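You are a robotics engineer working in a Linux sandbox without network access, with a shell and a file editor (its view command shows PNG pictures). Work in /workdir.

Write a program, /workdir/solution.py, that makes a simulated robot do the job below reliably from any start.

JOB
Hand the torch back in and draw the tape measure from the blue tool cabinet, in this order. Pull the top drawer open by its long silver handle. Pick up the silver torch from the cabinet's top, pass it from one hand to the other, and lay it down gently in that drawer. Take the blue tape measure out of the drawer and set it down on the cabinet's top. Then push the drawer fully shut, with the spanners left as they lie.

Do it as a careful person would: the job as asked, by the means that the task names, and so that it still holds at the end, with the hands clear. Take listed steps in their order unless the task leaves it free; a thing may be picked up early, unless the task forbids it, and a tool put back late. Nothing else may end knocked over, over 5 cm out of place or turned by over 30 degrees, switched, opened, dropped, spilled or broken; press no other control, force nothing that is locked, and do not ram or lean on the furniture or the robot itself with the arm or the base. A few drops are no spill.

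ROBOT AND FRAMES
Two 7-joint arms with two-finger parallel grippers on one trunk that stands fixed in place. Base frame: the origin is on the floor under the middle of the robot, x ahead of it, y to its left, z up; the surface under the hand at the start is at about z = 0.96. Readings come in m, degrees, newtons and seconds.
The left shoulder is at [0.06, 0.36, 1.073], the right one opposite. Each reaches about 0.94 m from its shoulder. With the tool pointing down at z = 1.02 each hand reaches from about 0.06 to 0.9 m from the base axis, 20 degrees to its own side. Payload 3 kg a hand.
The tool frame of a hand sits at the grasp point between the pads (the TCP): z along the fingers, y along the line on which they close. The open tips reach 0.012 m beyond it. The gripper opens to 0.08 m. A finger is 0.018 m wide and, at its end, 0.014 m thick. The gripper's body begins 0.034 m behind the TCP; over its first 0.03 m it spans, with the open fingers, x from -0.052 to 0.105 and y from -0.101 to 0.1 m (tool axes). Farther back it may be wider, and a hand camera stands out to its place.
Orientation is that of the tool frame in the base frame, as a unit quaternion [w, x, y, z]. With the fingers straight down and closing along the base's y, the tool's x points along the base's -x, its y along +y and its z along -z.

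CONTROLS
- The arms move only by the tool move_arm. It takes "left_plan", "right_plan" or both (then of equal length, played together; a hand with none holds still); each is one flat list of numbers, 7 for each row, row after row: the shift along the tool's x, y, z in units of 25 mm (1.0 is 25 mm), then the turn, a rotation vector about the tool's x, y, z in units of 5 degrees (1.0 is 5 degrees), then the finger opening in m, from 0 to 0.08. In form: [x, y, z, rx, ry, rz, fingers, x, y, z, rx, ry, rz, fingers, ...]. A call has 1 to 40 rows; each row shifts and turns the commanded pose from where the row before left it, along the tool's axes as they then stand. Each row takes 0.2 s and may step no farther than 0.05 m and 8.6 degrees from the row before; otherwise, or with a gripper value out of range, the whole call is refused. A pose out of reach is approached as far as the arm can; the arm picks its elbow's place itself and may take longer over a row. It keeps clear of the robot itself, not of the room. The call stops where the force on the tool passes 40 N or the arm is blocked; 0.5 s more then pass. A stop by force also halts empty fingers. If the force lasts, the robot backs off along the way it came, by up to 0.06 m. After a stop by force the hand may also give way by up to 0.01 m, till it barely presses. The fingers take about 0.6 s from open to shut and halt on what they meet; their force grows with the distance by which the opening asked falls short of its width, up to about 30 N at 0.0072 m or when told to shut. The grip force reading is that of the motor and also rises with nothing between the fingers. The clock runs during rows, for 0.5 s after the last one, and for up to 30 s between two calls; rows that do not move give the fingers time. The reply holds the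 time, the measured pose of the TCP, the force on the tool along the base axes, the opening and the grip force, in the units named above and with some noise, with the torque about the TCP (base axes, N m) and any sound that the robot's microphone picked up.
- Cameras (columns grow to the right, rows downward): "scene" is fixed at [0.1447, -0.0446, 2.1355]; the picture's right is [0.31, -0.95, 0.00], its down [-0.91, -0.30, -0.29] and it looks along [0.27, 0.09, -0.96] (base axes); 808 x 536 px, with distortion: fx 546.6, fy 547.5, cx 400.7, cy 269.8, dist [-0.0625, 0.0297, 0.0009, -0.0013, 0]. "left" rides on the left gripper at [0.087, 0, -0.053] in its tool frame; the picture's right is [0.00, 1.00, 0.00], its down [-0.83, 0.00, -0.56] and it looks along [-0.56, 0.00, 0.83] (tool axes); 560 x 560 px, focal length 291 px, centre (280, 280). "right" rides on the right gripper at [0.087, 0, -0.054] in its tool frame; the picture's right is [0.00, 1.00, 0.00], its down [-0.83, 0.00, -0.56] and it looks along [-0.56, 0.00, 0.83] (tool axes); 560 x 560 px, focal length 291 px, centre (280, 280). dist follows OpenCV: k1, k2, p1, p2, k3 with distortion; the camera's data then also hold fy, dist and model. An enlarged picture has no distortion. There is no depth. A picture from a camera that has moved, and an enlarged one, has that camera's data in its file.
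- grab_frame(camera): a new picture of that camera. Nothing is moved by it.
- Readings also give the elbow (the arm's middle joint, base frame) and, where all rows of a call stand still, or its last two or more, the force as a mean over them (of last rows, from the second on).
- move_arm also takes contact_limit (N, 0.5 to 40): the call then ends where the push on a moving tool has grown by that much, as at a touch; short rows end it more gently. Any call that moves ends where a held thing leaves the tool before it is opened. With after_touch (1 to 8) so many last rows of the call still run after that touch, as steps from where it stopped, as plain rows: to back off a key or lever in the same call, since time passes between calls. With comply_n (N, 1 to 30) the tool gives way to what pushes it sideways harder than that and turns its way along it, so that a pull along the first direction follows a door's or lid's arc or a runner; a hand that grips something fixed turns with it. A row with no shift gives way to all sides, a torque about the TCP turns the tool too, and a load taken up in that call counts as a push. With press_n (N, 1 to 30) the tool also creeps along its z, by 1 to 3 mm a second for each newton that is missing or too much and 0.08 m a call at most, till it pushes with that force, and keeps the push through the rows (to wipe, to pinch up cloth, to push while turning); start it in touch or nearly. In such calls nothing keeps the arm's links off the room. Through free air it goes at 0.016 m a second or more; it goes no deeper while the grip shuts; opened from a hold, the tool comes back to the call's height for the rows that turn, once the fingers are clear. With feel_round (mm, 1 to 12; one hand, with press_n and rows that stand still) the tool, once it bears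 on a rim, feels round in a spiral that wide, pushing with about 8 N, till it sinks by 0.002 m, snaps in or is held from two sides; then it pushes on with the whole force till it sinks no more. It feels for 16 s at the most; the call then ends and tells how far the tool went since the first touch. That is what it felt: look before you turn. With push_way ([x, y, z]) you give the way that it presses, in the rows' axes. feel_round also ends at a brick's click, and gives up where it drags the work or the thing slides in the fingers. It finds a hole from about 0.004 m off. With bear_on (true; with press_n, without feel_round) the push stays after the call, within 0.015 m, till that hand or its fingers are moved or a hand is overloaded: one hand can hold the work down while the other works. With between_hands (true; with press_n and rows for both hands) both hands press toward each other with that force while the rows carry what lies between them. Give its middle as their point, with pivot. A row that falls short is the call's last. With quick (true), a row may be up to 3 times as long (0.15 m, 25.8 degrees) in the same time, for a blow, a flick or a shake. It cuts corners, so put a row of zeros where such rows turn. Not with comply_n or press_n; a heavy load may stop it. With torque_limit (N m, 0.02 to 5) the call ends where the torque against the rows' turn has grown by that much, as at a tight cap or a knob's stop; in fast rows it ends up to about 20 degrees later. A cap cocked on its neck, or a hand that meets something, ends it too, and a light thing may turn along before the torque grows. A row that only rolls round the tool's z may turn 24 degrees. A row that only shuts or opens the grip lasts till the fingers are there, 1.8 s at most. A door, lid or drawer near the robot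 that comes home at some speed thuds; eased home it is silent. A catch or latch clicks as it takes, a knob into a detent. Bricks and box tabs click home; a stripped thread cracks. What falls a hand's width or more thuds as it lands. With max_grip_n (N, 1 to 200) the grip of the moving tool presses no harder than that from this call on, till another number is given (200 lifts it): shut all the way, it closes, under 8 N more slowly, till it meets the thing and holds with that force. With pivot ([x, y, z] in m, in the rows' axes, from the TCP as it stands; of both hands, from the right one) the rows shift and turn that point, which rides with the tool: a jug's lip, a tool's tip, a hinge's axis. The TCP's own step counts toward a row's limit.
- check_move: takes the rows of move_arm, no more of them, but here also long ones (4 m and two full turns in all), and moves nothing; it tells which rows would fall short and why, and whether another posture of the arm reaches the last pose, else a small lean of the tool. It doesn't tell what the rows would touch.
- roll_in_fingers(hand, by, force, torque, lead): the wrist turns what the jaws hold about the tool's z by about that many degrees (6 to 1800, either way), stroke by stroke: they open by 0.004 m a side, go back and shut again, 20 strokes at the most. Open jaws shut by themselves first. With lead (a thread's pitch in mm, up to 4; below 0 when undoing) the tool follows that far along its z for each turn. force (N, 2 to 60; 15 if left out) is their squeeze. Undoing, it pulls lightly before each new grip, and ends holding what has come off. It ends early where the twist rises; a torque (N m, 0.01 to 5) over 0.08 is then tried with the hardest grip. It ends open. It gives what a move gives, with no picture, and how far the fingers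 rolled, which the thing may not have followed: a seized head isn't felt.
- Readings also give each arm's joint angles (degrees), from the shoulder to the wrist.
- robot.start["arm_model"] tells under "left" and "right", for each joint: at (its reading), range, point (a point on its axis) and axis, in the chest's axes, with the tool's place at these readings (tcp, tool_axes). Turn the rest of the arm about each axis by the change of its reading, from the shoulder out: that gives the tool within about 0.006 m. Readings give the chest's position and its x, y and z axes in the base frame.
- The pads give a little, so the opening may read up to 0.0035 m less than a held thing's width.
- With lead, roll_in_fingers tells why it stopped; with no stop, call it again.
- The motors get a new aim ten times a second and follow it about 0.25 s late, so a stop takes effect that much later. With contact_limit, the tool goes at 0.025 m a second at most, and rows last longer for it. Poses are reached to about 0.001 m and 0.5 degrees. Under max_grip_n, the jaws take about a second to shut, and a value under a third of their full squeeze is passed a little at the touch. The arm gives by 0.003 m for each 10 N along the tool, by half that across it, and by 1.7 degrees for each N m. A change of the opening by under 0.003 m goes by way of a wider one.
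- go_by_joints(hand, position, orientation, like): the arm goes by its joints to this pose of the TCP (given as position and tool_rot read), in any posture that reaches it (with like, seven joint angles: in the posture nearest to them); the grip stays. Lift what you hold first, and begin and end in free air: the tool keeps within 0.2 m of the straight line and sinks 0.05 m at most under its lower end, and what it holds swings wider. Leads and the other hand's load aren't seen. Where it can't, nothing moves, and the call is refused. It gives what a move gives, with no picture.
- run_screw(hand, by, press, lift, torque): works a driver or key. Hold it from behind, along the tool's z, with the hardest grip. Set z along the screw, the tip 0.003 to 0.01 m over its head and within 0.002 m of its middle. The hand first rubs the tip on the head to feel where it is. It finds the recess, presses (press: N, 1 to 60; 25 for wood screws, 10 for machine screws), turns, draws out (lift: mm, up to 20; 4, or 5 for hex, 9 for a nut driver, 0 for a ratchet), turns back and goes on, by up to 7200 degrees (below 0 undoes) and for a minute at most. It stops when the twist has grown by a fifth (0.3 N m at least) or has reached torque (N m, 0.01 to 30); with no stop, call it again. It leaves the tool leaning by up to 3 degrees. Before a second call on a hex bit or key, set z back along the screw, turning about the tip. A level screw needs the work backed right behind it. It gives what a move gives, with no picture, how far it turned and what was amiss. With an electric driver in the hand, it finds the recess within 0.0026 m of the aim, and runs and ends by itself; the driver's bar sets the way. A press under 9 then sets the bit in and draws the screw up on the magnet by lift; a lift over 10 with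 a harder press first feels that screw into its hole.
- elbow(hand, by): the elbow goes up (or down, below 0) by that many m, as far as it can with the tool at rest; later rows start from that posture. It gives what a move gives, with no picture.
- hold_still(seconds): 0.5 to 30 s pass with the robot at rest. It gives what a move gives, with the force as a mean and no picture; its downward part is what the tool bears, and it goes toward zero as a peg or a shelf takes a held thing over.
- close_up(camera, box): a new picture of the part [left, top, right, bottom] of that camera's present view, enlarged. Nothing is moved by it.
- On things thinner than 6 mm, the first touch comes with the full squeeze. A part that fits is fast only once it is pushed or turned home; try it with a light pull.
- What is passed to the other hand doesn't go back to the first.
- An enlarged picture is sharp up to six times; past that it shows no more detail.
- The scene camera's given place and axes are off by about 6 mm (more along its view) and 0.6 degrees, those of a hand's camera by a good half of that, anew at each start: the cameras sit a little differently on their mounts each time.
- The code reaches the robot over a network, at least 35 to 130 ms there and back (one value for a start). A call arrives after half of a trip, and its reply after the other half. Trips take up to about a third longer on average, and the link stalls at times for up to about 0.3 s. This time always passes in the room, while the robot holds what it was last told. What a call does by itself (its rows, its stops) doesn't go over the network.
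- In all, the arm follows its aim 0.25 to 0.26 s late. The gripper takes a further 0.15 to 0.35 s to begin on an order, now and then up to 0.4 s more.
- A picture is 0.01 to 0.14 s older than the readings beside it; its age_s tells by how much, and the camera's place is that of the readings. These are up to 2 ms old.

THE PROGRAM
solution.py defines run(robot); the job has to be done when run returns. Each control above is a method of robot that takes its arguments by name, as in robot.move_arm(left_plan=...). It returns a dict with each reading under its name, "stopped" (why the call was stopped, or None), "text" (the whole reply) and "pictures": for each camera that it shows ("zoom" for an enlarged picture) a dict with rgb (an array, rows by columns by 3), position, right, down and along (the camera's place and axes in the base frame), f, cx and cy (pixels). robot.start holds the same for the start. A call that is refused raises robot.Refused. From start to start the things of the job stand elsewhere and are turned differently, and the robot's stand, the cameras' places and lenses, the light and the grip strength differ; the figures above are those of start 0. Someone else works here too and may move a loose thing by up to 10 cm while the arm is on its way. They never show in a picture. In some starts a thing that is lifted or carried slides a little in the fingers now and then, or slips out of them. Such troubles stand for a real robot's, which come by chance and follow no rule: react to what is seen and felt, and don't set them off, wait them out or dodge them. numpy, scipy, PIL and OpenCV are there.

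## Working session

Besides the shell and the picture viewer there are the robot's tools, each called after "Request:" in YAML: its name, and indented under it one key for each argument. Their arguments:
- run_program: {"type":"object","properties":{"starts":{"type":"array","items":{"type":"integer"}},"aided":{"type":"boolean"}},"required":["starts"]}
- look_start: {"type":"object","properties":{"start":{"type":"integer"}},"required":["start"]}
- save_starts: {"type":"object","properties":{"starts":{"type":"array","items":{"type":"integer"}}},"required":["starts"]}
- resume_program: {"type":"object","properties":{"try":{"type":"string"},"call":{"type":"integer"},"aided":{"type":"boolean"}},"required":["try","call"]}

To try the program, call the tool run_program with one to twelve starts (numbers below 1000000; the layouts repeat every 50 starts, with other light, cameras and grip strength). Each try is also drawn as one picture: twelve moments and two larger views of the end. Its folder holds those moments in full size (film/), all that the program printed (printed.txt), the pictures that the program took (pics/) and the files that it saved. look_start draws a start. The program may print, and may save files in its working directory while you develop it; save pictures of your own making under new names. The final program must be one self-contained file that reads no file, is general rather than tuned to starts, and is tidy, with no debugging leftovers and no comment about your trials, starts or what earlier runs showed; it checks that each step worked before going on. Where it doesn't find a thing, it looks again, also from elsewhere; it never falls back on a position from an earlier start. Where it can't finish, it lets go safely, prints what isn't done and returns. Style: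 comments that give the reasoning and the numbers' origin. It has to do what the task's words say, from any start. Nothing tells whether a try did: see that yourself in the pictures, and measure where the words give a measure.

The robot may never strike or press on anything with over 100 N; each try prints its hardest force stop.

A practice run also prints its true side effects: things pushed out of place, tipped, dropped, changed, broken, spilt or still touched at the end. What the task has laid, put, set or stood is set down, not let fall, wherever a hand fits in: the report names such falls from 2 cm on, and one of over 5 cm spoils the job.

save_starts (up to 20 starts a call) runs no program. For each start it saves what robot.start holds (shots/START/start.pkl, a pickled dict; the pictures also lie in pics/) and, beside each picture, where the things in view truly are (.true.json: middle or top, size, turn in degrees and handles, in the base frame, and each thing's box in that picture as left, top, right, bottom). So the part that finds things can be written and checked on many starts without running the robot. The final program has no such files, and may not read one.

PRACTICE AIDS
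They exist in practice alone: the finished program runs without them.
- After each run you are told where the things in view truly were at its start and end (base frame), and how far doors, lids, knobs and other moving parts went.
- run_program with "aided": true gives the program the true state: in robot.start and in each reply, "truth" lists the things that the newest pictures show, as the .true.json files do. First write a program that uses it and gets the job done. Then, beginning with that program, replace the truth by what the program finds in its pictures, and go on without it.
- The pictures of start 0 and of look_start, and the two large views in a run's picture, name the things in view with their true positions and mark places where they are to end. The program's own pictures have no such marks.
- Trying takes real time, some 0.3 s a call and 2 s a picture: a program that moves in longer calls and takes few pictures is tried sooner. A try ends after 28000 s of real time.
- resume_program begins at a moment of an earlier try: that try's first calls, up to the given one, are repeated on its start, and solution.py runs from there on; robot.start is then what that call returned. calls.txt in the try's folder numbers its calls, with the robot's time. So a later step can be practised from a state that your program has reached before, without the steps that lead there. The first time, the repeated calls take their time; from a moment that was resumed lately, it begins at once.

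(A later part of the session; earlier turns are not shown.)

```bash
cd /workdir; cat dev/src/p5_job.py
```

```text
# ---------------------------------------------------------------- the job

TOP_AREA = (0.02, DEPTH - 0.02, 0.02 - HALF_WIDTH, HALF_WIDTH - 0.02)
FIND = {"torch": find_torch, "tape": find_tape}
SCORE = {"torch": torch_score, "tape": tape_score}
# Fits of a lower quality than this are taken for chance likenesses.
SURE = {"torch": 0.5, "tape": 0.28, "oil can": 0.4, "jug": 0.2, "cabinet": 0.3}
# How far a thing can slide down between the pads and still be held: its half height and half a pad.
LONGEST_SLIDE = {"torch": 0.024, "tape": 0.048}
# The foot of the post that carries the scene camera, in base axes.
ROBOT_POST = (-0.16, 0, 0)
# From a pinch on the handle: back off it, and up over all that stands on the cabinet.
OFF_HANDLE = np.array([-0.03 * INWARD, -0.03 * INWARD + 0.345 * UP])
# Joint angles for a level hand, with the wrist turned over, and for one that points down.
# Left to itself the arm may bend the wrist the other way, where it soon meets its stop.
LEVEL_POSTURE = [40, -30, 15, 150, -110, 50, 40]
UPRIGHT_POSTURE = [-30, -30, 0, 110, 0, 95, -10]


def level_of(pose):
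    return MAT_Z if pose[2, 3] > RAIL_Z else FLOOR_Z


class Job:
    def __init__(self, robot):
        self.arms = Arms(robot)
        self.world = None
        # The hands that may work at the drawer.  The right one has the first turn at the handle,
        # where the elbow swings back and outward, because on the left the wall is near.
        self.hands = ("right", "left")
        self.on_handle = None       # the hand that holds the handle
        self.passed_to = None       # the hand that has taken the torch over

    # ------------------------------------------------------------ getting about

    def route(self, hand, way):
        """A clear path to where the way begins, and the way as it goes on from there; None if out of reach."""
        arms = self.arms
        world = self.world.with_hand(arms.pose(OTHER[hand]), arms.load[OTHER[hand]])
        for path in free_routes(world, hand, arms.at[hand], way[0], *arms.outfit(hand)):
            onward = np.array(way) + (path[-1] - way[0])
            if arms.can_follow(hand, [*path[1:], *onward[1:]]):
                return path, onward
        return None

    def go(self, hand, way):
        """Move to the beginning of the way and return the way; None if that or the way can't be done."""
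        arms, route = self.arms, self.route(hand, way)
        if route is None:
            return None
        path, way = route
        stances = dense(path, 0.035, 8)
        for first in range(1, len(stances), 12):
            if not arms.move(hand, stances[first:first + 12]):
                return None
            arms.raise_elbow(hand, self.world.wrist(hand, pose_of(arms.at[hand]))[2][2])
        return way if len(way) == 1 or arms.can_follow(hand, way[1:]) else None

    def parking(self, hand):
        """Stances high up on the hand's own side, out of the other's way and view."""
        shoulders = self.world.shoulders
        ahead = heading(shoulders["left"] - shoulders["right"]) - 90
        bearing = wrapped(heading(-(shoulders["left"] + shoulders["right"])) - ahead)
        for outward, reach in ((35, 0.38), (20, 0.42), (50, 0.42)):
            angle = ahead + np.clip(bearing + MIRROR[hand] * outward, -90, 90)
            spot = placed(flat_pose([*shoulders[hand][:2], angle], 1.3), [(reach, 0, 0)])[0]
            yield np.r_[spot, 0, 0, angle - 20 * MIRROR[hand]]

    def park(self, hand):
        arms = self.arms
        for stance in self.parking(hand):
            if np.linalg.norm((stance - arms.at[hand])[:3]) < 0.01 or self.go(hand, [stance]) is not None:
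                # An upper arm that has passed the vertical leaves two shoulder joints half a turn off, near their stops.
                if abs(arms.reply[hand + "_joint angles"][2]) > 90 and not arms.load[hand]:
                    arms.swing(hand, arms.at[hand], UPRIGHT_POSTURE)
                return
        raise Stuck(f"the {hand} hand could not be moved aside")

    def leave(self, hand):
        """Bring the hand up out from among things."""
        arms = self.arms
        if arms.load[hand]:
            arms.move(hand, [arms.at[hand] + 0.005 * UP], step=0.003)
        way = way_out(self.world, hand, arms.at[hand], *arms.outfit(hand))
        if way is None or not arms.move(hand, way[1:], step=0.01):
            raise Stuck(f"the {hand} hand found no clear way out")

    # ------------------------------------------------------------ looking

    def view(self, hand, **enlarged):
        view = self.arms.view(hand, **enlarged)
        view.screens = self.world.screens()
        return view

    def view_from(self, hand, eyes, target):
        """A list with a picture of the target from the first of these places that the hand can get to."""
        for eye in eyes:
            stance = looking(eye, target, down=[1, 0, 1])
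            free = self.world.gaps(hand, pose_of(stance), WIDE).min() > 0.02 and self.world.strain(hand, pose_of(stance)) < 2
            if free and self.go(hand, [stance]) is not None:
                return [self.view(hand)]
        return []

    def views_of_top(self, hands, sideways=0.15):
        """One picture from the left by the first hand, and one from the right by the second."""
        views = []
        for hand, v in zip(hands, (sideways, -sideways)):
            eyes = [(u, v + shunt, z) for u, z in ((0, 1.38), (-0.1, 1.36), (-0.2, 1.33)) for shunt in (0, -v, v)]
            views += self.view_from(hand, eyes, (0.2, 0.6 * v, MAT_Z))
        return views

    def views_of_drawer(self, hand):
        """Pictures one by one: two of the open part from above, then low ones under the top."""
        front = -self.world.opening
        for v in (0.12, -0.12):
            eyes = [(front + u, v + shunt, 1.25) for u in (0.03, 0.1, -0.05) for shunt in (0, -0.5 * v)]
            yield self.view_from(hand, eyes, (front / 2 + 0.02, 0.7 * v, FLOOR_Z))
        for v in (-0.15, 0.15, 0):
            eyes = [(u, v, z) for u, z in ((-0.19, 1.02), (-0.22, 1.06), (-0.16, 1.08))]
            yield self.view_from(hand, eyes, (0.03, v, FLOOR_Z))

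    def survey(self):
        """Find the cabinet, take its frame for the working one, and find what stands on it."""
        arms, pictures = self.arms, self.arms.robot.start["pictures"]
        spot = find_cabinet([View(pictures["scene"], np.eye(4))]
                            + [View(pictures[hand], np.eye(4), arms.mount[hand]) for hand in HANDS])
        for yaw in (0, 40):
            if spot is None:
                # Look again from higher up, and then more to the sides.
                for hand in HANDS:
                    arms.move(hand, [np.r_[0.4, 0.25 * MIRROR[hand], 1.4, 0, -10, yaw * MIRROR[hand]]])
                spot = find_cabinet([arms.view(hand) for hand in HANDS])
        if spot is None:
            raise Stuck("the cabinet was not found")
        arms.reframe(spot)
        # Until the top has been seen, the hands keep above anything that could stand on it.
        self.world = World(arms.shoulders())
        for hand in HANDS:
            arms.move(hand, [arms.at[hand] + max(0, 1.27 - arms.at[hand][2]) * UP])
        for sideways in (0.15, 0.22):
            views = self.views_of_top(HANDS, sideways)
            spot, quality = refine_cabinet(views) if views else (None, 0)
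            if quality > SURE["cabinet"]:
                break
        else:
            raise Stuck("the cabinet's rim could not be made out")
        arms.reframe(spot)
        self.world.shoulders = arms.shoulders()
        for view in views:
            view.reframe(spot)
        self.note_top(views)

    def note_top(self, views):
        things = self.world.things
        for name, (pose, quality) in (("oil can", find_oil_can(views)), ("jug", find_jug(views)),
                                      ("torch", find_torch(views, TOP_AREA, MAT_Z))):
            if quality > SURE[name]:
                things[name] = pose

    def look_in_drawer(self, hand):
        """Find the spanners and the tape measure."""
        world, views = self.world, []
        for count, view in enumerate(self.views_of_drawer(hand)):
            views += view
            if count > 0 and view:
                pose, quality = find_tape(views, world.drawer_area(0.015), FLOOR_Z)
                # Under the top it is worth a low look even if a part of it has been seen.
                if quality > SURE["tape"] and (pose[0, 3] < 0 or count > 2):
                    world.things["tape"] = pose
                    break
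        world.spanners = find_spanners(views, world.drawer_area(0.01)) if views else []

    # ------------------------------------------------------------ the drawer

    def room_for_drawer(self, working):
        """How far the drawer can come out before it gets near the foot of an arm, with these arms at work.

        The foot reaches 0.093 from its axis at the front panel's lower edge.  At the handle's height it
        reaches 0.057, but on one side, which a parked arm keeps outward, 0.087.
        """
        for opening in np.arange(0.05, TRAVEL - 0.004, 0.001):
            for hand, (u, v, _) in self.world.shoulders.items():
                for front, half, radius in ((HANDLE_U, HANDLE_HALF, 0.093 if hand in working else 0.062), (0, 0.32, 0.095)):
                    if np.hypot(max(0, front - opening - u), max(0, abs(v) - half)) < radius:
                        return opening - 0.001
        return opening

    def handle_pinches(self, hand, opening):
        """Stances for pinching the handle from above and below, the best for sliding it to this opening first."""
        world = self.world
        pinches = np.array([[HANDLE_U + 0.004 - world.opening, v, HANDLE_Z, 0, -90, -90 * MIRROR[hand]]
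                            for v in np.arange(0.025 - HANDLE_HALF, HANDLE_HALF - 0.024, 0.02)])
        # The wrist, 0.207 behind the TCP, has to pass between the robot's post and the arm's own shoulder.
        back = np.linspace(0, opening - world.opening, 12) + 0.207 + 0.03
        wrists = pinches[:, None, :2] - back[:, None] * [1, 0]
        to_post, to_shoulder = (np.linalg.norm(wrists - point[:2], axis=-1).min(1)
                                for point in (placed(self.arms.from_base, [ROBOT_POST])[0], world.shoulders[hand]))
        cost = np.abs(to_shoulder - 0.31) + 3 * np.maximum(0, 0.12 - to_post)
        return pinches[np.argsort(cost)[:8]]

    def grip_handle(self, opening):
        arms, world = self.arms, self.world
        for hand in self.hands:
            for each in HANDS:
                self.park(each)
            arms.opening[hand] = 0.06
            for pinch in self.handle_pinches(hand, opening):
                way, end = pinch + OFF_HANDLE, pinch + (world.opening - opening) * INWARD
                if not (arms.swing(hand, way[1], LEVEL_POSTURE)
                        and arms.can_follow(hand, [way[0], pinch, end, *end + OFF_HANDLE])):
                    continue
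                if (arms.move(hand, [way[0] + 0.15 * UP]) and arms.move(hand, way[:1], step=0.015)
                        and arms.move(hand, [pinch], touch=8) and abs(arms.set_fingers(hand, 0) - HANDLE_THICK) < 0.004):
                    self.on_handle = hand
                    return
                arms.set_fingers(hand, 0.06)
                arms.move(hand, way, step=0.015)
            arms.swing(hand, next(self.parking(hand)), UPRIGHT_POSTURE)
        raise Stuck("the drawer's handle could not be gripped")

    def slide_drawer(self, opening):
        """Move the drawer, by the hand on its handle, to this opening or till it meets something."""
        arms, world, hand = self.arms, self.world, self.on_handle
        start, was = arms.at[hand], world.opening
        shut = arms.pose(hand)[0, 3] + was
        # Slowly through the catch in the first and last 0.02 m, and where it comes near the robot.
        if opening > was:
            legs = (max(was, 0.02), 0.004, None), (max(was, opening - 0.03), 0.008, None), (opening, 0.003, 10)
        else:
            legs = (max(opening, 0.025), 0.008, None), (opening, 0.002, 20)
        for out, step, touch in legs:
            goal = start + (was - out) * INWARD
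            if touch:
                arms.move(hand, [goal], step, touch)
            else:
                arms.move_folded(hand, goal, step)
        world.slide_drawer(shut - arms.pose(hand)[0, 3])

    def release_handle(self):
        arms, hand = self.arms, self.on_handle
        if hand:
            arms.set_fingers(hand, 0.06)
            self.on_handle, way = None, arms.at[hand] + OFF_HANDLE
            if not all(arms.move_folded(hand, goal, step)
                       for goal, step in ((way[0], 0.01), (way[0] + 0.1 * UP, 0.015), (way[1], 0.035))):
                self.leave(hand)
            arms.opening[hand] = WIDE
            if not arms.swing(hand, next(self.parking(hand)), UPRIGHT_POSTURE):
                self.park(hand)

    def move_drawer(self, opening, tolerance):
        for _ in range(3):
            self.grip_handle(opening)
            self.slide_drawer(opening)
            self.release_handle()
            if abs(self.world.opening - opening) < tolerance:
                return
        raise Stuck(f"the drawer stopped {self.world.opening:.3f} m out")

    def open_drawer(self):
        self.move_drawer(self.room_for_drawer(HANDS), 0.02)

    def open_further(self):
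        """Win a little more room by leaving the rest of the job to one arm."""
        hand = max(self.hands, key=lambda hand: self.room_for_drawer([hand]))
        if self.room_for_drawer([hand]) > self.world.opening + 0.004:
            self.hands = (hand,)
            self.move_drawer(self.room_for_drawer([hand]), 0.02)

    def shut_drawer(self):
        # Aiming 0.003 past shut brings it up against its stop.
        self.move_drawer(-0.003, 0.005)

    # ------------------------------------------------------------ picking up and setting down

    def look_for(self, name, hand):
        """Search the top and the drawer for a thing that isn't where it was thought to be."""
        world = self.world
        world.things.pop(name, None)
        self.park(OTHER[hand])
        self.arms.opening[hand] = WIDE

        def sightings(sideways):
            views = self.views_of_top((hand, hand), sideways)
            if views:
                yield FIND[name](views, TOP_AREA, MAT_Z)
            views = []
            for view in self.views_of_drawer(hand):
                views += view
                if view:
                    yield FIND[name](views, world.drawer_area(0.015), FLOOR_Z)

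        for sideways in (0.15, 0.24):
            best = None, -np.inf
            for sighting in sightings(sideways):
                best = max(best, sighting, key=lambda fit: fit[1])
                # A doubtful fit is only taken once everywhere else has been looked at.
                if best[1] > SURE[name] + 0.2:
                    break
            if self.note(name, *best):
                return
        raise Stuck(f"the {name} was not found")

    def note(self, name, pose, quality):
        if quality > SURE[name]:
            self.world.things[name] = pose
        return quality > SURE[name]

    def look_again(self, hand, name):
        """Bring a thing's place up to date from where the hand is; it is forgotten if it has gone."""
        world = self.world
        pose = world.things[name]
        views = [self.view(hand, near=pose[:3, 3], size=0.12 if name == "torch" else 0.07)]
        if np.isfinite(views[0].read("light", placed(pose, CARRIED_BALLS[name][:, :3]))).mean() < 0.6:
            return

        def nearby(rows):
            return shift(rows[..., 0], rows[..., 1]) @ shift(*pose[:3, 3]) @ turn(z=rows[..., 2]) @ shift(*-pose[:3, 3]) @ pose

        row, cost = search(lambda rows: -SCORE[name](views, nearby(rows)), [0, 0, 0], [0.003, 0.003, 3], count=48)
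        if self.note(name, nearby(row), -cost) and np.hypot(*row[:2]) < 0.006 and abs(row[2]) < 8:
            return
        # Someone may have moved it by up to 0.1.
        del world.things[name]
        level = level_of(pose)
        whole = TOP_AREA if level == MAT_Z else world.drawer_area(0.015)
        area = np.clip(np.repeat(pose[:2, 3], 2) + [-0.12, 0.12, -0.12, 0.12], np.repeat(whole[::2], 2), np.repeat(whole[1::2], 2))
        self.note(name, *FIND[name]([self.view(hand), *views], area, level))

    def reach_for(self, name, hands):
        """Take one of the hands to the beginning of its way to the best grasp.  Returns both."""
        world, arms = self.world, self.arms
        for grasp in sorted((grasp for hand in hands for grasp in grasps(world, hand, name)), key=lambda grasp: grasp.cost):
            way = way_out(world, grasp.hand, grasp.stance, grasp.opening)
            if way is not None:
                self.park(OTHER[grasp.hand])
                arms.opening[grasp.hand] = grasp.opening
                way = self.go(grasp.hand, way[::-1])
                if way is not None:
                    return grasp, way
        raise OutOfReach(f"no hand can get at the {name} where it lies")

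    def close_in(self, grasp, way):
        """Go down the way, watching the thing, and shut the fingers on it.  Backs out if that fails."""
        world, arms, hand, name = self.world, self.arms, grasp.hand, grasp.load.name
        planned, done, correction = world.things[name], [], np.zeros(6)
        for stance in way[1:]:
            if not done or np.linalg.norm(arms.at[hand][:3] - done[-1][:3]) > 0.015:
                self.look_again(hand, name)
            if name not in world.things:
                break
            correction[:2] = (world.things[name] - planned)[:2, 3]
            turned = np.linalg.norm(turn_of(np.linalg.inv(planned) @ world.things[name]))
            if np.linalg.norm(correction) > 0.008 or turned > 8:
                break
            done.append(arms.at[hand])
            # A touch in the last few millimetres needn't spoil the grasp.
            if (not arms.move(hand, [stance + correction], step=0.005, touch=6)
                    and np.linalg.norm((arms.at[hand] - way[-1] - correction)[:3]) > 0.005):
                del world.things[name]
                break
        else:
            width = arms.set_fingers(hand, 0)
            if abs(width - grasp.load.width) < 0.008 or not grasp.firm and width > 0.02:
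                arms.load[hand] = grasp.load._replace(width=width)
                del world.things[name]
                return True
            arms.set_fingers(hand, grasp.opening)
            del world.things[name]
        arms.move(hand, done[::-1], step=0.01)
        return False

    def pick_up(self, name, hands):
        """Returns the hand that has lifted the thing."""
        arms = self.arms
        for _ in range(8):
            if name not in self.world.things:
                self.look_for(name, hands[0])
            grasp, way = self.reach_for(name, hands)
            if not self.close_in(grasp, way):
                continue
            hand, load = grasp.hand, arms.load[grasp.hand]
            # What could only be caught by its edge is first drawn into the open, for a better grip.
            path = None if grasp.firm or grasp.stance[2] > RAIL_Z else shunt(self.world, hand, arms.at[hand], load)
            if path is None:
                self.leave(hand)
                return hand
            arms.move(hand, path[1:], step=0.004, touch=8)
            self.release(hand)
        raise Stuck(f"the {name} could not be gripped")

    def measure_torch(self, giver):
        """Update how the torch sits in the giver's fingers, from the other hand's side view of it."""
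        load, tool = self.arms.load[giver], self.arms.pose(giver)
        views = [self.view(OTHER[giver])]

        def grips(rows):
            # Between flat pads it can shift two ways and turn about the line on which they close.
            return PAD @ shift(rows[..., 0], 0, rows[..., 1]) @ turn(y=rows[..., 2]) @ np.linalg.inv(PAD) @ load.grip

        def score(rows):
            return torch_score(views, tool @ grips(rows), 0.002) - 0.03 * np.linalg.norm(rows / (0.01, 0.005, 10), axis=1)

        grid = lattice(np.arange(-0.03, 0.031, 0.003), np.arange(-0.009, 0.013, 0.003), np.arange(-40, 41, 4))
        row, quality = best_fits(score, grid, [0.002, 0.002, 2], tries=3)[0]
        if quality > 0.3:
            self.arms.load[giver] = load._replace(grip=grips(row))
        return quality > 0.3 and bool(np.any(np.abs(row) > (0.01, 0.008, 10)))

    def release(self, hand, pose=None):
        """Let go of the load, which rests at this pose or as it is held; come up, and see where it lies."""
        arms, load = self.arms, self.arms.load[hand]
        if pose is None:
            held = arms.pose(hand) @ load.grip
            pose = resting_tape([*held[:2, 3], heading(held[:3, 0])], FLOOR_Z, 90 * round(held[2, 1]))
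        arms.load[hand] = None
        arms.set_fingers(hand, release_opening(load))
        self.world.things[load.name] = pose
        self.leave(hand)
        arms.opening[hand] = WIDE
        self.look_again(hand, load.name)

    def set_down(self, hand, find_places):
        """Set the load down at the best place that can be reached, and bring the hand up again."""
        world, arms = self.world, self.arms
        for _ in range(5):
            load = arms.load[hand]
            for stance, pose in find_places(load):
                way = way_out(world, hand, stance + 0.006 * UP, load.width, load)
                way = None if way is None else self.go(hand, way[::-1])
                if way is not None:
                    break
            else:
                continue
            # Down till the surface is felt.  What has sagged in the fingers touches early with
            # one end, and a little more force levels it.
            if arms.move(hand, way[1:], step=0.005, touch=4):
                arms.move(hand, [way[-1] - 0.014 * UP], step=0.0015, touch=3)
            if arms.at[hand][2] > way[-1][2]:
                arms.move(hand, [arms.at[hand] + (way[-1][2] - 0.008 - arms.at[hand][2]) * UP], step=0.0015, touch=5)
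            # A touch that is earlier than sliding can explain is with something else.
            off = arms.at[hand] - (way[-1] - 0.006 * UP)
            if off[2] > LONGEST_SLIDE[load.name] or np.hypot(*off[:2]) > 0.012:
                self.leave(hand)
                continue
            self.release(hand, pose)
            return
        raise Stuck(f"the {arms.load[hand].name} could not be set down")

    def set_on_top(self, hand):
        self.set_down(hand, lambda load: top_places(self.world, hand, load, self.arms.pose(hand) @ load.grip))

    # ------------------------------------------------------------ the torch and the tape measure

    def pass_torch(self, giver):
        world, arms, taker = self.world, self.arms, OTHER[giver]
        for _ in range(4):
            self.park(taker)
            arms.opening[taker] = WIDE
            part = free_part(arms.load[giver])
            for stance, roll, pitch in meetings(world, giver, arms.load[giver], part):
                if self.go(giver, [stance]) is None:
                    continue
                taking = taking_over(arms.pose(giver) @ arms.load[giver].grip, part, roll, pitch)
                way = self.go(taker, stance_of(taking @ shift(z=np.array([-0.09, 0]))))
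                if way is not None:
                    break
            else:
                continue
            if self.measure_torch(giver):
                continue
            torch = arms.pose(giver) @ arms.load[giver].grip
            taking = taking_over(torch, part, roll, pitch)
            if (arms.move(taker, [stance_of(taking, way[1][5])], step=0.005, touch=5)
                    and abs(arms.set_fingers(taker, 0) - part[1]) < 0.006):
                arms.load[giver] = None
                grip = np.linalg.inv(taking_over(np.eye(4), part, 0, pitch))
                arms.load[taker] = Load("torch", grip, part[1])
                arms.set_fingers(giver, WIDE)
                self.passed_to = taker
                arms.move(giver, [stance_of(pose_of(arms.at[giver]) @ shift(z=-0.09), arms.at[giver][5])], step=0.015)
                self.park(giver)
                return
            arms.set_fingers(taker, WIDE)
            arms.move(taker, way[:1], step=0.015)
        raise Stuck("the torch could not be passed to the other hand")

    def after_drop(self, why):
        print(f"{why}; looking for it")
        for hand in HANDS:
            # Jaws that have snapped shut are opened only once they are clear of everything.
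            self.arms.opening[hand] = WIDE if self.arms.width(hand) > 0.015 else 0.02
            if self.arms.at[hand][2] < 1.1:
                self.leave(hand)

    def hand_in_torch(self):
        world = self.world
        self.look_in_drawer("right")
        for _ in range(10):
            try:
                # Once it has been passed, only the hand that took it touches it again.
                hand = self.pick_up("torch", (self.passed_to,) if self.passed_to else HANDS)
                if not self.passed_to:
                    self.pass_torch(hand)
                self.set_down(self.passed_to, lambda load: torch_places(world, self.passed_to, load))
            except Dropped as why:
                self.after_drop(why)
                continue
            if "torch" not in world.things:
                self.look_for("torch", self.passed_to)
            if level_of(world.things["torch"]) == FLOOR_Z:
                return
        raise Stuck("the torch could not be laid in the drawer")

    def draw_tape(self):
        world = self.world
        for _ in range(10):
            try:
                hand = self.pick_up("tape", self.hands)
                self.set_on_top(hand)
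            except Dropped as why:
                self.after_drop(why)
                continue
            except OutOfReach:
                if len(self.hands) == 2:
                    self.open_further()
                continue
            if "tape" not in world.things:
                self.look_for("tape", hand)
            if level_of(world.things["tape"]) == MAT_Z:
                return
        raise Stuck("the tape measure could not be set down on the top")

    def let_go(self):
        """After a step has failed: put down what is held, and take the hands clear."""
        arms = self.arms
        self.release_handle()
        for hand in HANDS:
            if arms.at[hand][2] < RIM_Z + 0.05:
                self.leave(hand)
        for hand in HANDS:
            if arms.load[hand]:
                self.park(OTHER[hand])
                self.set_on_top(hand)
        for hand in HANDS:
            self.park(hand)


def run(robot):
    job = Job(robot)
    steps = [("find the cabinet", job.survey), ("open the drawer", job.open_drawer),
             ("pass the torch on and lay it in the drawer", job.hand_in_torch),
             ("set the tape measure on the top", job.draw_tape), ("shut the drawer", job.shut_drawer)]
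    for count, (_, step) in enumerate(steps):
        try:
            step()
        except (Stuck, robot.Refused) as why:
            print(f"Stopped: {why}.  Not done: {'; '.join(name for name, _ in steps[count:])}.")
            try:
                # Till the cabinet has been found the hands stay high and empty.
                if count:
                    job.let_go()
            except (Stuck, robot.Refused) as trouble:
                print(f"The hands could not be taken clear: {trouble}.")
            return
```

```bash
cd /workdir; cat dev/src/p3_model.py
```

```text
# ---------------------------------------------------------------- the model of hands and room

# A stance is a hand's pose as six numbers: u, v, z, the lean of the fingers from straight
# down (a level rotation vector) and the yaw.  Paths are straight lines in these numbers,
# so that a yaw of over half a turn can be taken the way round that the wrist allows.
DOWN = turn(y=180)
INWARD, UP = np.eye(6)[[0, 2]]
WIDE = 0.08
CAMERA_AT = np.array([0.087, 0, -0.053])
CAMERA_AXES = np.array([[0, 1, 0], [-0.828, 0, -0.561], [-0.561, 0, 0.828]]).T
# The arms are mirror images of each other.
MIRROR = {"left": 1, "right": -1}


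def pose_of(stance):
    u, v, z, lean_u, lean_v, yaw = np.moveaxis(np.asarray(stance, float), -1, 0)
    return shift(u, v, z) @ turn(lean_u, lean_v) @ turn(z=yaw) @ DOWN


def stance_of(pose, near_yaw=0.0):
    fingers = pose[..., :3, 2]
    lean = unit(np.cross([0, 0, -1], fingers)) * np.degrees(np.arccos(np.clip(-fingers[..., 2:], -1, 1)))
    yaw = heading((turn(-lean[..., 0], -lean[..., 1]) @ pose @ DOWN)[..., :3, 0])
    return np.concatenate([pose[..., :3, 3], lean[..., :2], (near_yaw + wrapped(yaw - near_yaw))[..., None]], -1)


def dense(path, step, twist):
    """The path with stances put in, so that no two are more than step and twist apart."""
    stances = [np.asarray(path[0], float)]
    for a, b in zip(path, path[1:]):
        change = np.asarray(b) - a
        turned = np.linalg.norm(change[3:5]) + abs(change[5])
        parts = int(np.ceil(max(np.linalg.norm(change[:3]) / step, turned / twist, 1e-3)))
        stances += [a + change * k / parts for k in range(1, parts + 1)]
    return np.array(stances)


def hand_balls(hand, opening):
    """Balls (x, y, z, radius) that fill the gripper and the last link, in the tool's frame."""
    finger = [(x, y, 0.008, 0.004) for x in (-0.005, 0.005) for y in (0.004, 0.010)]
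    finger += [(x, 0.0075, z, 0.0075) for x in (-0.002, 0.002) for z in (0.003, -0.005)]
    finger += [(0, 0.011, -0.015, 0.011), (0, 0.014, -0.027, 0.012)]
    balls = [(x, side * (opening / 2 + y), z, r) for x, y, z, r in finger for side in (-1, 1)]
    balls += [(x, y, -0.046, 0.012) for x in (-0.008, 0.008) for y in np.linspace(-0.09, 0.09, 11)]
    balls += [(0, y, z, 0.022) for y in np.linspace(-0.081, 0.081, 7) for z in (-0.066, -0.088)]
    # The box on one side of the body, and the camera with its stalk on the other.
    balls += [(-0.039, y, z, 0.014) for y in (-0.006, 0.006) for z in (-0.054, -0.073)]
    balls += [(0.093, 0, -0.067, 0.021)] + [(x, 0, -0.108 + 0.436 * x, 0.007) for x in np.arange(0.025, 0.08, 0.009)]
    # The flange, the last link, and the knob on its side.
    balls += [(0, 0, -0.095, 0.033)] + [(0, 0, z, 0.047) for z in np.arange(-0.135, -0.26, -0.03)]
    balls += [(-r, MIRROR[hand] * r, -0.131, 0.025) for r in (0.028, 0.046)]
    return np.array(balls)


# An upright prism in its own frame, with the corners of its outline rounded by radius.
Prism = namedtuple("Prism", "pose half radius", defaults=[0.0])


def block(u, v, z):
    low, high = np.array([u, v, z]).T
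    return Prism(shift(*(low + high) / 2), (high - low) / 2)


def post(radius, low, high):
    return Prism(shift(z=(low + high) / 2), np.array([radius, radius, (high - low) / 2]), radius)


def moved(pose, prisms):
    return [prism._replace(pose=pose @ prism.pose) for prism in prisms]


def gap_to(prism, centres, radii):
    """The least distance of each set of balls from the prism; below 0 where they overlap."""
    pose = prism.pose.astype(np.float32)
    x, y, z = np.abs(pose[:3, :3].T @ (centres.reshape(-1, 3) - pose[:3, 3]).T)
    half_x, half_y, half_z = map(float, prism.half)
    x, y, z = x - (half_x - prism.radius), y - (half_y - prism.radius), z - half_z

    def corner(a, b):
        return np.sqrt(np.maximum(a, 0) ** 2 + np.maximum(b, 0) ** 2) + np.minimum(np.maximum(a, b), 0)

    return (corner(corner(x, y) - prism.radius, z).reshape(centres.shape[:-1]) - radii).min(-1)


SOLIDS = {
    "torch": moved(turn(y=90), [post(0.015, -0.0835, 0.03), post(0.022, 0.03, 0.0835)]),
    "tape": [Prism(turn(x=90), TAPE_HALF[[0, 2, 1]], 0.012)],
    "spanner": [Prism(np.eye(4), SPANNER_HALF, 0.012)],
    # Its body, its handle and lever, and its spout.
    "oil can": [post(0.04, 0, 0.115), block((-0.068, 0), (-0.012, 0.012), (0, 0.14)),
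                block((-0.005, 0.125), (-0.012, 0.012), (0.12, 0.19))],
    # Wide enough for the handle on any side.
    "jug": [post(0.09, 0, 0.148)],
    # Fingers, body, camera and wrist, in the tool's frame.
    "hand": [block((-0.012, 0.012), (-0.066, 0.066), (-0.034, 0.012)), block((-0.025, 0.025), (-0.103, 0.103), (-0.11, -0.034)),
             block((-0.053, 0.114), (-0.021, 0.021), (-0.11, -0.04)), post(0.075, -0.27, -0.11)],
}
CARRIED_BALLS = {
    "torch": np.array([(s, 0, 0, np.interp(s, TORCH_STATIONS, TORCH_RADII)) for s in np.linspace(-0.073, 0.07, 12)]),
    "tape": np.array([(x, y, z, 0.012) for x in (-0.024, 0, 0.024) for y in (-0.006, 0.006) for z in (-0.0215, 0, 0.0215)]),
}

# A thing in a hand: its name, its pose in the tool's frame and the width it is held by.
Load = namedtuple("Load", "name grip width")


class World:
    """Where everything is, and how near a hand at some stance comes to it."""

    def __init__(self, shoulders):
        self.shoulders = shoulders
        self.opening = 0.0
        self.things = {}        # name -> pose, of those that lie somewhere
        self.spanners = []

    def with_hand(self, pose, load):
        """A copy in which a hand at this pose and its load are among the things."""
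        world = copy.copy(self)
        world.things = {**self.things, "hand": pose, **({load.name: pose @ load.grip} if load else {})}
        return world

    def slide_drawer(self, opening):
        step = shift(self.opening - opening)
        self.opening = opening
        self.spanners = [step @ pose for pose in self.spanners]
        self.things = {name: step @ pose if pose[2, 3] < RAIL_Z else pose for name, pose in self.things.items()}

    def drawer_area(self, margin):
        return (DRAWER_FRONT - self.opening + margin, DRAWER_BACK - self.opening - margin,
                margin - DRAWER_HALF, DRAWER_HALF - margin)

    def screens(self):
        """What hides things in the drawer: the top, and the front panel with the handle."""
        return [(-0.003, DEPTH, RAIL_Z), (-0.003, DEPTH, RIM_Z),
                (HANDLE_U - self.opening, DRAWER_FRONT + 0.003 - self.opening, PANEL_Z)]

    def solids(self):
        """All prisms; the first is the cabinet's top and the second the drawer's floor."""
        width, inside, panel = (-HALF_WIDTH, HALF_WIDTH), (-DRAWER_HALF, DRAWER_HALF), DRAWER_HALF + 0.012
        rim = (MAT_Z - 0.01, RIM_Z)
        solids = [block((0, DEPTH), width, (RAIL_Z, MAT_Z)),
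                  block((-self.opening, DRAWER_BACK - self.opening), inside, (0.835, FLOOR_Z)),
                  block((HANDLE_U, DEPTH), width, (0, 0.835)),
                  block((0, RIM_WIDTH), width, rim), block((DEPTH - RIM_WIDTH, DEPTH), width, rim)]
        drawer = [block((0, DRAWER_FRONT), (-panel, panel), (0.835, PANEL_Z)),
                  block((HANDLE_U, 0), (-HANDLE_HALF, HANDLE_HALF), (PANEL_Z - HANDLE_THICK, PANEL_Z)),
                  block((DRAWER_BACK, DRAWER_BACK + 0.02), inside, (0.835, WALL_Z))]
        for side in (-1, 1):
            solids += [block((0, DEPTH), sorted((side * (HALF_WIDTH - RIM_WIDTH), side * HALF_WIDTH)), (0, RIM_Z))]
            drawer += [block((0, DRAWER_BACK), sorted((side * DRAWER_HALF, side * panel)), (0.835, WALL_Z))]
        solids += moved(shift(-self.opening), drawer)
        for name, pose in [*self.things.items(), *(("spanner", pose) for pose in self.spanners)]:
            solids += moved(pose, SOLIDS[name])
        return solids

    def wrist(self, hand, poses):
        """The wrist's centre, its direction from the tool's axis, and the elbow.

        The elbow is kept above the line from the shoulder to the wrist.  The lengths are
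        those between the points of the robot's arm_model.
        """
        shoulder, axis = self.shoulders[hand], poses[..., :3, 2]
        centre = hub = poses[..., :3, 3] - 0.207 * axis
        for _ in range(3):
            span = np.linalg.norm(centre - shoulder, axis=-1, keepdims=True)
            line = (centre - shoulder) / span
            along = np.clip((span ** 2 + 0.327 ** 2 - 0.393 ** 2) / (2 * span), -0.327, 0.327)
            elbow = shoulder + along * line + np.sqrt(0.327 ** 2 - along ** 2) * unit([0, 0, 1] - line[..., 2:] * line)
            back = unit(elbow - centre)
            offset = unit(back - (back * axis).sum(-1, keepdims=True) * axis)
            centre = hub + 0.088 * offset
        return centre, offset, elbow

    def roll(self, hand, poses):
        """The last joint's angle from the middle of its range, which ends at 164 each way."""
        offset = self.wrist(hand, poses)[1]
        angle = np.degrees(np.arctan2((offset * poses[..., :3, 1]).sum(-1), (offset * poses[..., :3, 0]).sum(-1)))
        return wrapped(angle + 45 * MIRROR[hand])

    def strain(self, hand, poses):
        """A cost that grows from 0 to 1 and over as the arm nears the ends of its reach."""
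        span = np.linalg.norm(self.wrist(hand, poses)[0] - self.shoulders[hand], axis=-1)
        return (np.maximum(0, (span - 0.66) / 0.05) ** 4 + np.maximum(0, (0.3 - span) / 0.08) ** 2
                + np.maximum(0, (np.abs(self.roll(hand, poses)) - 125) / 35) ** 2)

    def arm_balls(self, hand, poses, opening):
        """Centres and radii of balls for the hand, the wrist and the end of the forearm."""
        balls = hand_balls(hand, opening)
        centre, offset, elbow = self.wrist(hand, poses)
        back = unit(elbow - centre)
        # The forearm joins the wrist from one side.
        side = -MIRROR[hand] * np.cross(poses[..., :3, 2], offset)
        links = [centre - 0.044 * offset, centre, centre + 0.075 * side, centre + 0.07 * side + 0.08 * back,
                 centre + 0.03 * side + 0.18 * back]
        return (np.concatenate([placed(poses, balls[:, :3]), np.stack(links, -2)], -2),
                np.r_[balls[:, 3], [0.06] * len(links)])

    def ball_gaps(self, centres, radii):
        """The gap to each solid, as the last axis.  Solids far from all the balls count as 0.05 away."""
        centres, radii = centres.astype(np.float32), radii.astype(np.float32)
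        flat = centres.reshape(-1, len(radii), 3)
        low, high = (flat.min(0) - radii[:, None]).min(0), (flat.max(0) + radii[:, None]).max(0)
        solids = self.solids()
        gaps = np.full(centres.shape[:-2] + (len(solids),), 0.05)
        for i, prism in enumerate(solids):
            extent = np.abs(prism.pose[:3, :3]) @ prism.half + 0.05
            if np.all(prism.pose[:3, 3] + extent > low) and np.all(prism.pose[:3, 3] - extent < high):
                gaps[..., i] = gap_to(prism, centres, radii)
        return gaps

    def load_gaps(self, name, poses):
        balls = CARRIED_BALLS[name]
        return self.ball_gaps(placed(poses, balls[:, :3]), balls[:, 3])

    def gaps(self, hand, poses, opening, load=None):
        """The arm's gap to each solid, and after these the load's."""
        gaps = self.ball_gaps(*self.arm_balls(hand, poses, opening))
        return np.concatenate([gaps, self.load_gaps(load.name, poses @ load.grip)], -1) if load else gaps


# The cameras place things to about 2 mm, and the arm gets to within 1 mm.
LEAST_GAP = 0.003


def crowding(gaps, margin=0.015):
    """A cost for being nearer than margin to solids; steep under LEAST_GAP."""
    return (np.maximum(0, 1 - gaps / margin) ** 2 + 3 * np.maximum(0, 1 - gaps / (LEAST_GAP + 0.001))).sum(-1)


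class Passage:
    """Judges paths of one hand, with its fingers this far apart and this load, from a stance on."""

    def __init__(self, world, hand, stance, opening, load):
        self.world, self.hand, self.outfit = world, hand, (opening, load)
        self.outset = world.gaps(hand, pose_of(stance), opening, load)
        # What is touched at the outset, as the ground under a load, only must not be come nearer to.
        self.leeway = np.maximum(0, LEAST_GAP + 0.001 - self.outset)

    def gaps(self, poses):
        return self.world.gaps(self.hand, poses, *self.outfit) + self.leeway

    def least_gap(self, path, step):
        return self.gaps(pose_of(dense(path, step, 450 * step))).min()

    def cost(self, paths, margin):
        """For a stack of paths: their crowding, the arm's strain and their length."""
        steps = np.diff(paths, axis=1)
        poses = pose_of(paths[:, :-1, None] + np.linspace(0.125, 1, 8)[:, None] * steps[:, :, None])
        trouble = crowding(self.gaps(poses), margin) + self.world.strain(self.hand, poses)
        return (trouble.max((1, 2)) + trouble.mean((1, 2)) + 1.5 * np.linalg.norm(steps[..., :3], axis=-1).sum(1)
                + np.linalg.norm(steps[..., 3:], axis=-1).sum(1) / 100)


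def way_out(world, hand, stance, opening, load=None):
    """A path from a stance among things up to free air, or None."""
    passage = Passage(world, hand, stance, opening, load)
    # High enough for a torch that has sagged by 25 degrees in the fingers to clear the rim.
    top = max(stance[2] + 0.07, RIM_Z + 0.09)

    def paths(rows):
        first = stance + rows[:, :6]
        second = first + rows[:, 6:]
        return np.stack([0 * first + stance, first, second, second + np.maximum(0, top - second[:, 2:3]) * UP], 1)

    def cost(rows):
        return passage.cost(paths(rows), 0.015)

    # Straight up, back along the fingers, and level towards the robot as from under the top.
    back = -pose_of(stance)[:3, 2]
    guesses = np.array([[*first, 0, 0, 0, *second, 0, 0, 0] for first, second in (
        ((0, 0, 0.02), (0, 0, 0.03)), (0.03 * back, 0.04 * back), ((-0.05, 0, 0.002), (-0.09, 0, 0.02)))])
    guesses = guesses[np.argsort(cost(guesses))]
    if passage.least_gap(paths(guesses)[0], 0.006) >= np.clip(passage.outset.min() - 0.0005, LEAST_GAP, 0.01):
        return paths(guesses)[0]
    for guess in guesses:
        row, _ = search(cost, guess, [0.015, 0.015, 0.008, 4, 4, 5, 0.025, 0.025, 0.015, 5, 5, 8], rounds=14, count=64)
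        if passage.least_gap(paths(row[None])[0], 0.006) >= LEAST_GAP:
            return paths(row[None])[0]
    return None


def free_routes(world, hand, start, goal, opening, load=None):
    """Clear paths through free air, the plainest and lowest first: what is carried low can't fall far."""
    passage = Passage(world, hand, start, opening, load)
    at_ends = passage.gaps(pose_of([start, goal])).min() - 0.001
    if at_ends < LEAST_GAP - 0.001:
        return

    def overhead(end, rise, corner):
        """Up, over and down; over means straight, or round either corner of the rectangle between the two."""
        level = 0 if rise is None else min(1.33, max(start[2], end[2]) + rise)
        a, b = (stance + max(0, level - stance[2]) * UP for stance in (start, end))
        return np.array([start, a, a + (b - a) * [*corner, 0.5, 0.5, 0.5, 0.5], b, end])

    def winding(end):
        roll = world.roll(hand, pose_of(dense([start, end], 0.05, 10)))
        # A jump in the roll means that the last joint would have to pass its stop.
        return np.abs(np.diff(roll)).max() > 90, abs(end[5] - start[5])

    def bent(end, rows):
        return overhead(end, 0.05, (0.5, 0.5)) + np.pad(rows.reshape(-1, 3, 6), ((0, 0), (1, 1), (0, 0)))

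    turned = wrapped(goal[5] - start[5])
    ends = [np.r_[goal[:5], start[5] + angle] for angle in (turned, turned - np.copysign(360, turned)) if abs(angle) < 340]
    for end in sorted(ends, key=winding):
        paths = (overhead(end, rise, corner) for rise in (None, 0, 0.04, 0.1, 0.17, 0.25)
                 for corner in ((0.5, 0.5), (0, 1), (1, 0)))
        yield from islice((path for path in paths if passage.least_gap(path, 0.018) >= min(0.025, at_ends)), 1)
        # Between tall things, or with the arm stretched or folded, the corners have to be searched for.
        for _ in range(2):
            row, _ = search(lambda rows: passage.cost(bent(end, rows), 0.035), np.zeros(18),
                            [0.05, 0.05, 0.04, 5, 5, 12] * 3, count=64)
            if passage.least_gap(bent(end, row)[0], 0.01) >= min(0.012, at_ends):
                yield bent(end, row)[0]


def looking(eye, target, down):
    """The stance that puts the hand's camera at eye, with target just above the fingers in its picture."""
    sight = unit(np.subtract(target, eye))
    right = unit(np.cross(down, sight))
    camera = np.eye(4)
    camera[:3, :3], camera[:3, 3] = np.column_stack([right, np.cross(sight, right), sight]), eye
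    in_tool = shift(*CAMERA_AT)
    in_tool[:3, :3] = CAMERA_AXES
    # The fingers begin 14 degrees under the picture's middle.
    return stance_of(camera @ turn(x=-12) @ np.linalg.inv(in_tool))


# ---------------------------------------------------------------- grasps and places

# The middle of the pads lies this far beyond the TCP.
PAD = shift(z=0.0035)
# Where the torch is held: by the head, or by the barrel well clear of its switch.  They are
# far enough apart for two hands.  Station, width, and the turn that puts the camera outward.
HEAD, BARREL = (0.058, 0.044, 180), (-0.025, 0.030, 0)

# A way to take a thing.  At frame's origin the pads close along its y, from above if nothing
# is changed.  face: how far along x and z they may be shifted before they are off the thing.
# slack: the shift along x and z, the pitch, roll and skew that each cost 1.
Pinch = namedtuple("Pinch", "frame width face slack")
Grasp = namedtuple("Grasp", "cost hand stance opening load firm")


def pinches(name, pose):
    if name == "torch":
        return [Pinch(pose @ shift(station) @ turn(z=camera), width, (0.015, 0.01), (0.005, 0.004, 30, 30, 3))
                for station, width, camera in (HEAD, BARREL)]
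    # The tape measure can be taken across either of its level axes, best by its two broad faces.
    return [Pinch(flat_pose([*pose[:2, 3], heading(pose[:3, axis]) + flip], pose[2, 3]), 2 * TAPE_HALF[axis],
                  (0.036, 0.031) if axis == 1 else (0.019, 0.017), (0.02, 0.02, 70, 10, 20))
            for axis in range(3) if abs(pose[2, axis]) < 0.5 for flip in (-90, 90)]


def pinching(pinch, rows):
    along, up, pitch, roll, skew = np.moveaxis(rows, -1, 0)
    return (pinch.frame @ shift(along, 0, up) @ turn(z=skew) @ turn(x=roll) @ turn(y=pitch)
            @ DOWN @ np.linalg.inv(PAD))


def grasps(world, hand, name):
    """The best grasps of each kind that leave the hand clear of everything."""
    pose, found = world.things[name], []
    for pinch in pinches(name, pose):
        # From above; and near or under the cabinet's top also from the front, with the camera uppermost.
        seeds = [(0, 0, 0, 0, 0)]
        if pose[2, 3] < RAIL_Z and pose[0, 3] > -0.06 and pinch.frame[0, 0] < -0.2:
            seeds += [(0.5 * pinch.face[0], 0.003, 50, 0, 0), (0.8 * pinch.face[0], 0.003, 72, 0, 0)]
        # Wide jaws forgive more, narrow ones fit in more places.
        for opening, handicap in {min(WIDE, pinch.width + 0.016): 0.3, min(WIDE, pinch.width + 0.036): 0}.items():
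            def off_middle(rows):
                return np.linalg.norm(rows[..., :2] / pinch.face, axis=-1)

            def cost(rows):
                poses = pinching(pinch, rows)
                return (crowding(world.gaps(hand, poses, opening)) + world.strain(hand, poses)
                        + ((rows / pinch.slack) ** 2).sum(1) + 25 * np.maximum(0, off_middle(rows) - 0.9))

            for seed in seeds:
                row, value = search(cost, seed, np.minimum(pinch.slack, (0.012, 0.008, 15, 10, 12)) * 0.7, rounds=18, count=56)
                tool = pinching(pinch, row)
                # The hand comes in under a force limit, so where there is no other way it may all but graze things.
                if world.gaps(hand, tool, opening).min() >= 0.001 and off_middle(row) < 1:
                    # As the jaws shut they turn the thing square to the pads.
                    load = Load(name, np.linalg.inv(pinching(pinch, row * [1, 1, 1, 0, 0])) @ pose, pinch.width)
                    firm = abs(row[0]) < 0.55 * pinch.face[0] and abs(row[4]) < 20
                    found.append(Grasp(value + handicap + (0 if firm else 2) + (pinch.width > 0.06), hand,
                                       stance_of(tool), opening, load, firm))
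    return found


def shunt(world, hand, stance, load):
    """A path that draws the load over the drawer's floor towards the open, or None if it can't gain 0.015."""
    passage = Passage(world, hand, stance, load.width, load)
    middle = (pose_of(stance) @ load.grip)[:3, 3]

    def paths(rows):
        step = shift(middle[0] + rows[:, 0], middle[1] + rows[:, 1]) @ turn(z=rows[:, 2]) @ shift(*-middle[:2])
        end = stance_of(step @ pose_of(stance), stance[5])
        return np.stack([0 * end + stance, 0 * end + stance + 0.002 * UP, end + 0.002 * UP, end], 1)

    def cost(rows):
        # From above it can be taken once it is 0.08 clear of the top and of the drawer's sides.
        u, v = (middle[:2] + rows[:, :2]).T
        return passage.cost(paths(rows), 0.008) + (np.abs(u + 0.08) + np.maximum(0, np.abs(v) - DRAWER_HALF + 0.08)) / 0.04

    row, _ = search(cost, [-0.03, 0, 0], [0.025, 0.02, 8], count=48)
    path = paths(row[None])[0]
    return path if np.hypot(*row[:2]) > 0.015 and passage.least_gap(path, 0.006) >= 0.002 else None


def release_opening(load):
    return min(WIDE, load.width + 0.02)


def places(world, hand, load, resting, seeds, spread, wish):
    """(stance, pose of the thing) for setting the load down, the best first.

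    resting turns rows of parameters into poses of the thing; wish is a cost for those poses.
    """
    def gaps(things):
        own = world.load_gaps(load.name, things)
        own[..., 0 if things[0, 2, 3] > RAIL_Z else 1] = 0.05      # what it is to rest on
        return np.minimum(own, world.gaps(hand, things @ np.linalg.inv(load.grip), release_opening(load)))

    def cost(rows):
        things = resting(rows)
        return crowding(gaps(things), 0.025) + world.strain(hand, things @ np.linalg.inv(load.grip)) + wish(things)

    seeds = np.array(seeds, float)
    fits = sorted((search(cost, seed, spread, count=48) for seed in seeds[np.argsort(cost(seeds))[:8]]),
                  key=lambda fit: fit[1])
    things = resting(np.array([row for row, _ in fits]))
    return [(stance_of(thing @ np.linalg.inv(load.grip)), thing)
            for thing, gap in zip(things, gaps(things).min(1)) if gap >= LEAST_GAP]


def torch_places(world, hand, load):
    """In the open part of the drawer, out of the way to the tape measure, and lengthwise so that it won't roll."""
    tape = world.things.get("tape")

    def wish(things):
        under_top = things[:, 0, 3] + 0.0835 * np.abs(things[:, 0, 0]) + 0.03
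        cost = 2 * things[:, 1, 0] ** 2 + np.maximum(0, under_top) / 0.03
        if tape is not None:
            apart = things[:, :2, 3] - tape[:2, 3]
            cost += 2 * np.exp(-(apart[:, 1] / 0.12) ** 2) + 2 * np.exp(-(apart ** 2).sum(1) / 0.15 ** 2)
        return cost

    seeds = lattice(np.linspace(0.09 - world.opening, 0, 4), np.arange(-0.24, 0.25, 0.04), [0, 180], [0])
    return places(world, hand, load, lambda rows: lying_torch(rows[:, :3], FLOOR_Z) @ turn(x=rows[:, 3]),
                  seeds, [0.015, 0.015, 5, 6], wish)


def top_places(world, hand, load, now):
    """Near the middle of the top, and the same way up as it is now."""
    def resting(rows):
        return lying_torch(rows, MAT_Z) if load.name == "torch" else resting_tape(rows, MAT_Z, 90 * round(now[2, 1]))

    def wish(things):
        turned = wrapped(heading(things[:, :3, 0]) - heading(now[:3, 0])) / 180
        return (((things[:, :2, 3] - (0.4 * DEPTH, 0)) / (0.1, 0.15)) ** 2).sum(1) + turned ** 2

    seeds = lattice(np.linspace(0.07, DEPTH - 0.07, 4), np.linspace(-0.22, 0.22, 12), heading(now[:3, 0]) + np.arange(0, 360, 45))
    return places(world, hand, load, resting, seeds, [0.015, 0.015, 12], wish)


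def free_part(load):
    """The part of a held torch that the other hand can take."""
    held_at = np.linalg.inv(load.grip)[0, 3]
    apart = HEAD[0] - BARREL[0]
    if held_at > 0.02:
        return (min(BARREL[0], held_at - apart), *BARREL[1:])
    return (np.clip(held_at + apart, HEAD[0], 0.072), *HEAD[1:])


def taking_over(torch, part, roll, pitch):
    """The pose of a hand that takes this part of a torch, rolled round it from its upper side."""
    station, _, camera = part
    return torch @ shift(station) @ turn(x=roll) @ turn(z=camera) @ turn(y=pitch) @ DOWN @ np.linalg.inv(PAD)


def meetings(world, giver, load, part):
    """(giver's stance, taker's roll, taker's pitch) for passing the torch, the best first.

    Each hand leans in from its own side, about a quarter turn from the other.  They meet
    low over the mat, where a torch that slips has not far to fall.
    """
    taker = OTHER[giver]
    balls = hand_balls(giver, WIDE), hand_balls(taker, WIDE)

    def poses(rows):
        torch = shift(*rows[:, :3].T) @ turn(z=rows[:, 3]) @ turn(y=rows[:, 4]) @ turn(x=rows[:, 5])
        return torch @ np.linalg.inv(load.grip), taking_over(torch, part, rows[:, 6], rows[:, 7])

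    def cost(rows):
        giving, taking = poses(rows)
        a, b = (placed(pose, each[:, :3]).astype(np.float32) for pose, each in zip((giving, taking), balls))
        apart = np.linalg.norm(a[:, :, None] - b[:, None], axis=-1) - balls[0][:, 3:] - balls[1][:, 3]
        total = crowding(apart.min((1, 2))[:, None], 0.02) + crowding(world.gaps(giver, giving, WIDE, load), 0.03)
        for hand, pose in ((giver, giving), (taker, taking)):
            away = pose @ shift(z=-0.09)
            total += world.strain(hand, pose) + world.strain(hand, away) + crowding(world.gaps(hand, away, WIDE), 0.03)
        total += crowding(world.gaps(taker, taking, WIDE), 0.03)
        past_middle = np.maximum(0, np.abs(rows[:, :2] - (DEPTH / 2, 0)) - (0.08, 0.15)) / 0.06
        return (total + (past_middle ** 2).sum(1) + (rows[:, 2] - MAT_Z) / 0.05 + (rows[:, 4] / 20) ** 2
                + ((np.abs(rows[:, 6]) - 85) / 15) ** 2 + (rows[:, 7] / 15) ** 2)

    towards = heading(np.array([DEPTH / 2, 0, 0]) - (world.shoulders["left"] + world.shoulders["right"]) / 2)
    fits = []
    for ahead in (1, -1):
        for swing in (-25, 0, 25):
            lean = 45 * MIRROR[giver] * ahead
            seed = [0.17, 0.08, MAT_Z + 0.1, towards + swing + 90 * (1 - ahead), 0, -lean, 2 * lean, 0]
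            fits.append(search(cost, seed, [0.04, 0.05, 0.01, 8, 4, 6, 4, 4], rounds=10, count=40))
    return [(stance_of(poses(row[None])[0][0]), row[6], row[7]) for row, _ in sorted(fits, key=lambda fit: fit[1])]
```

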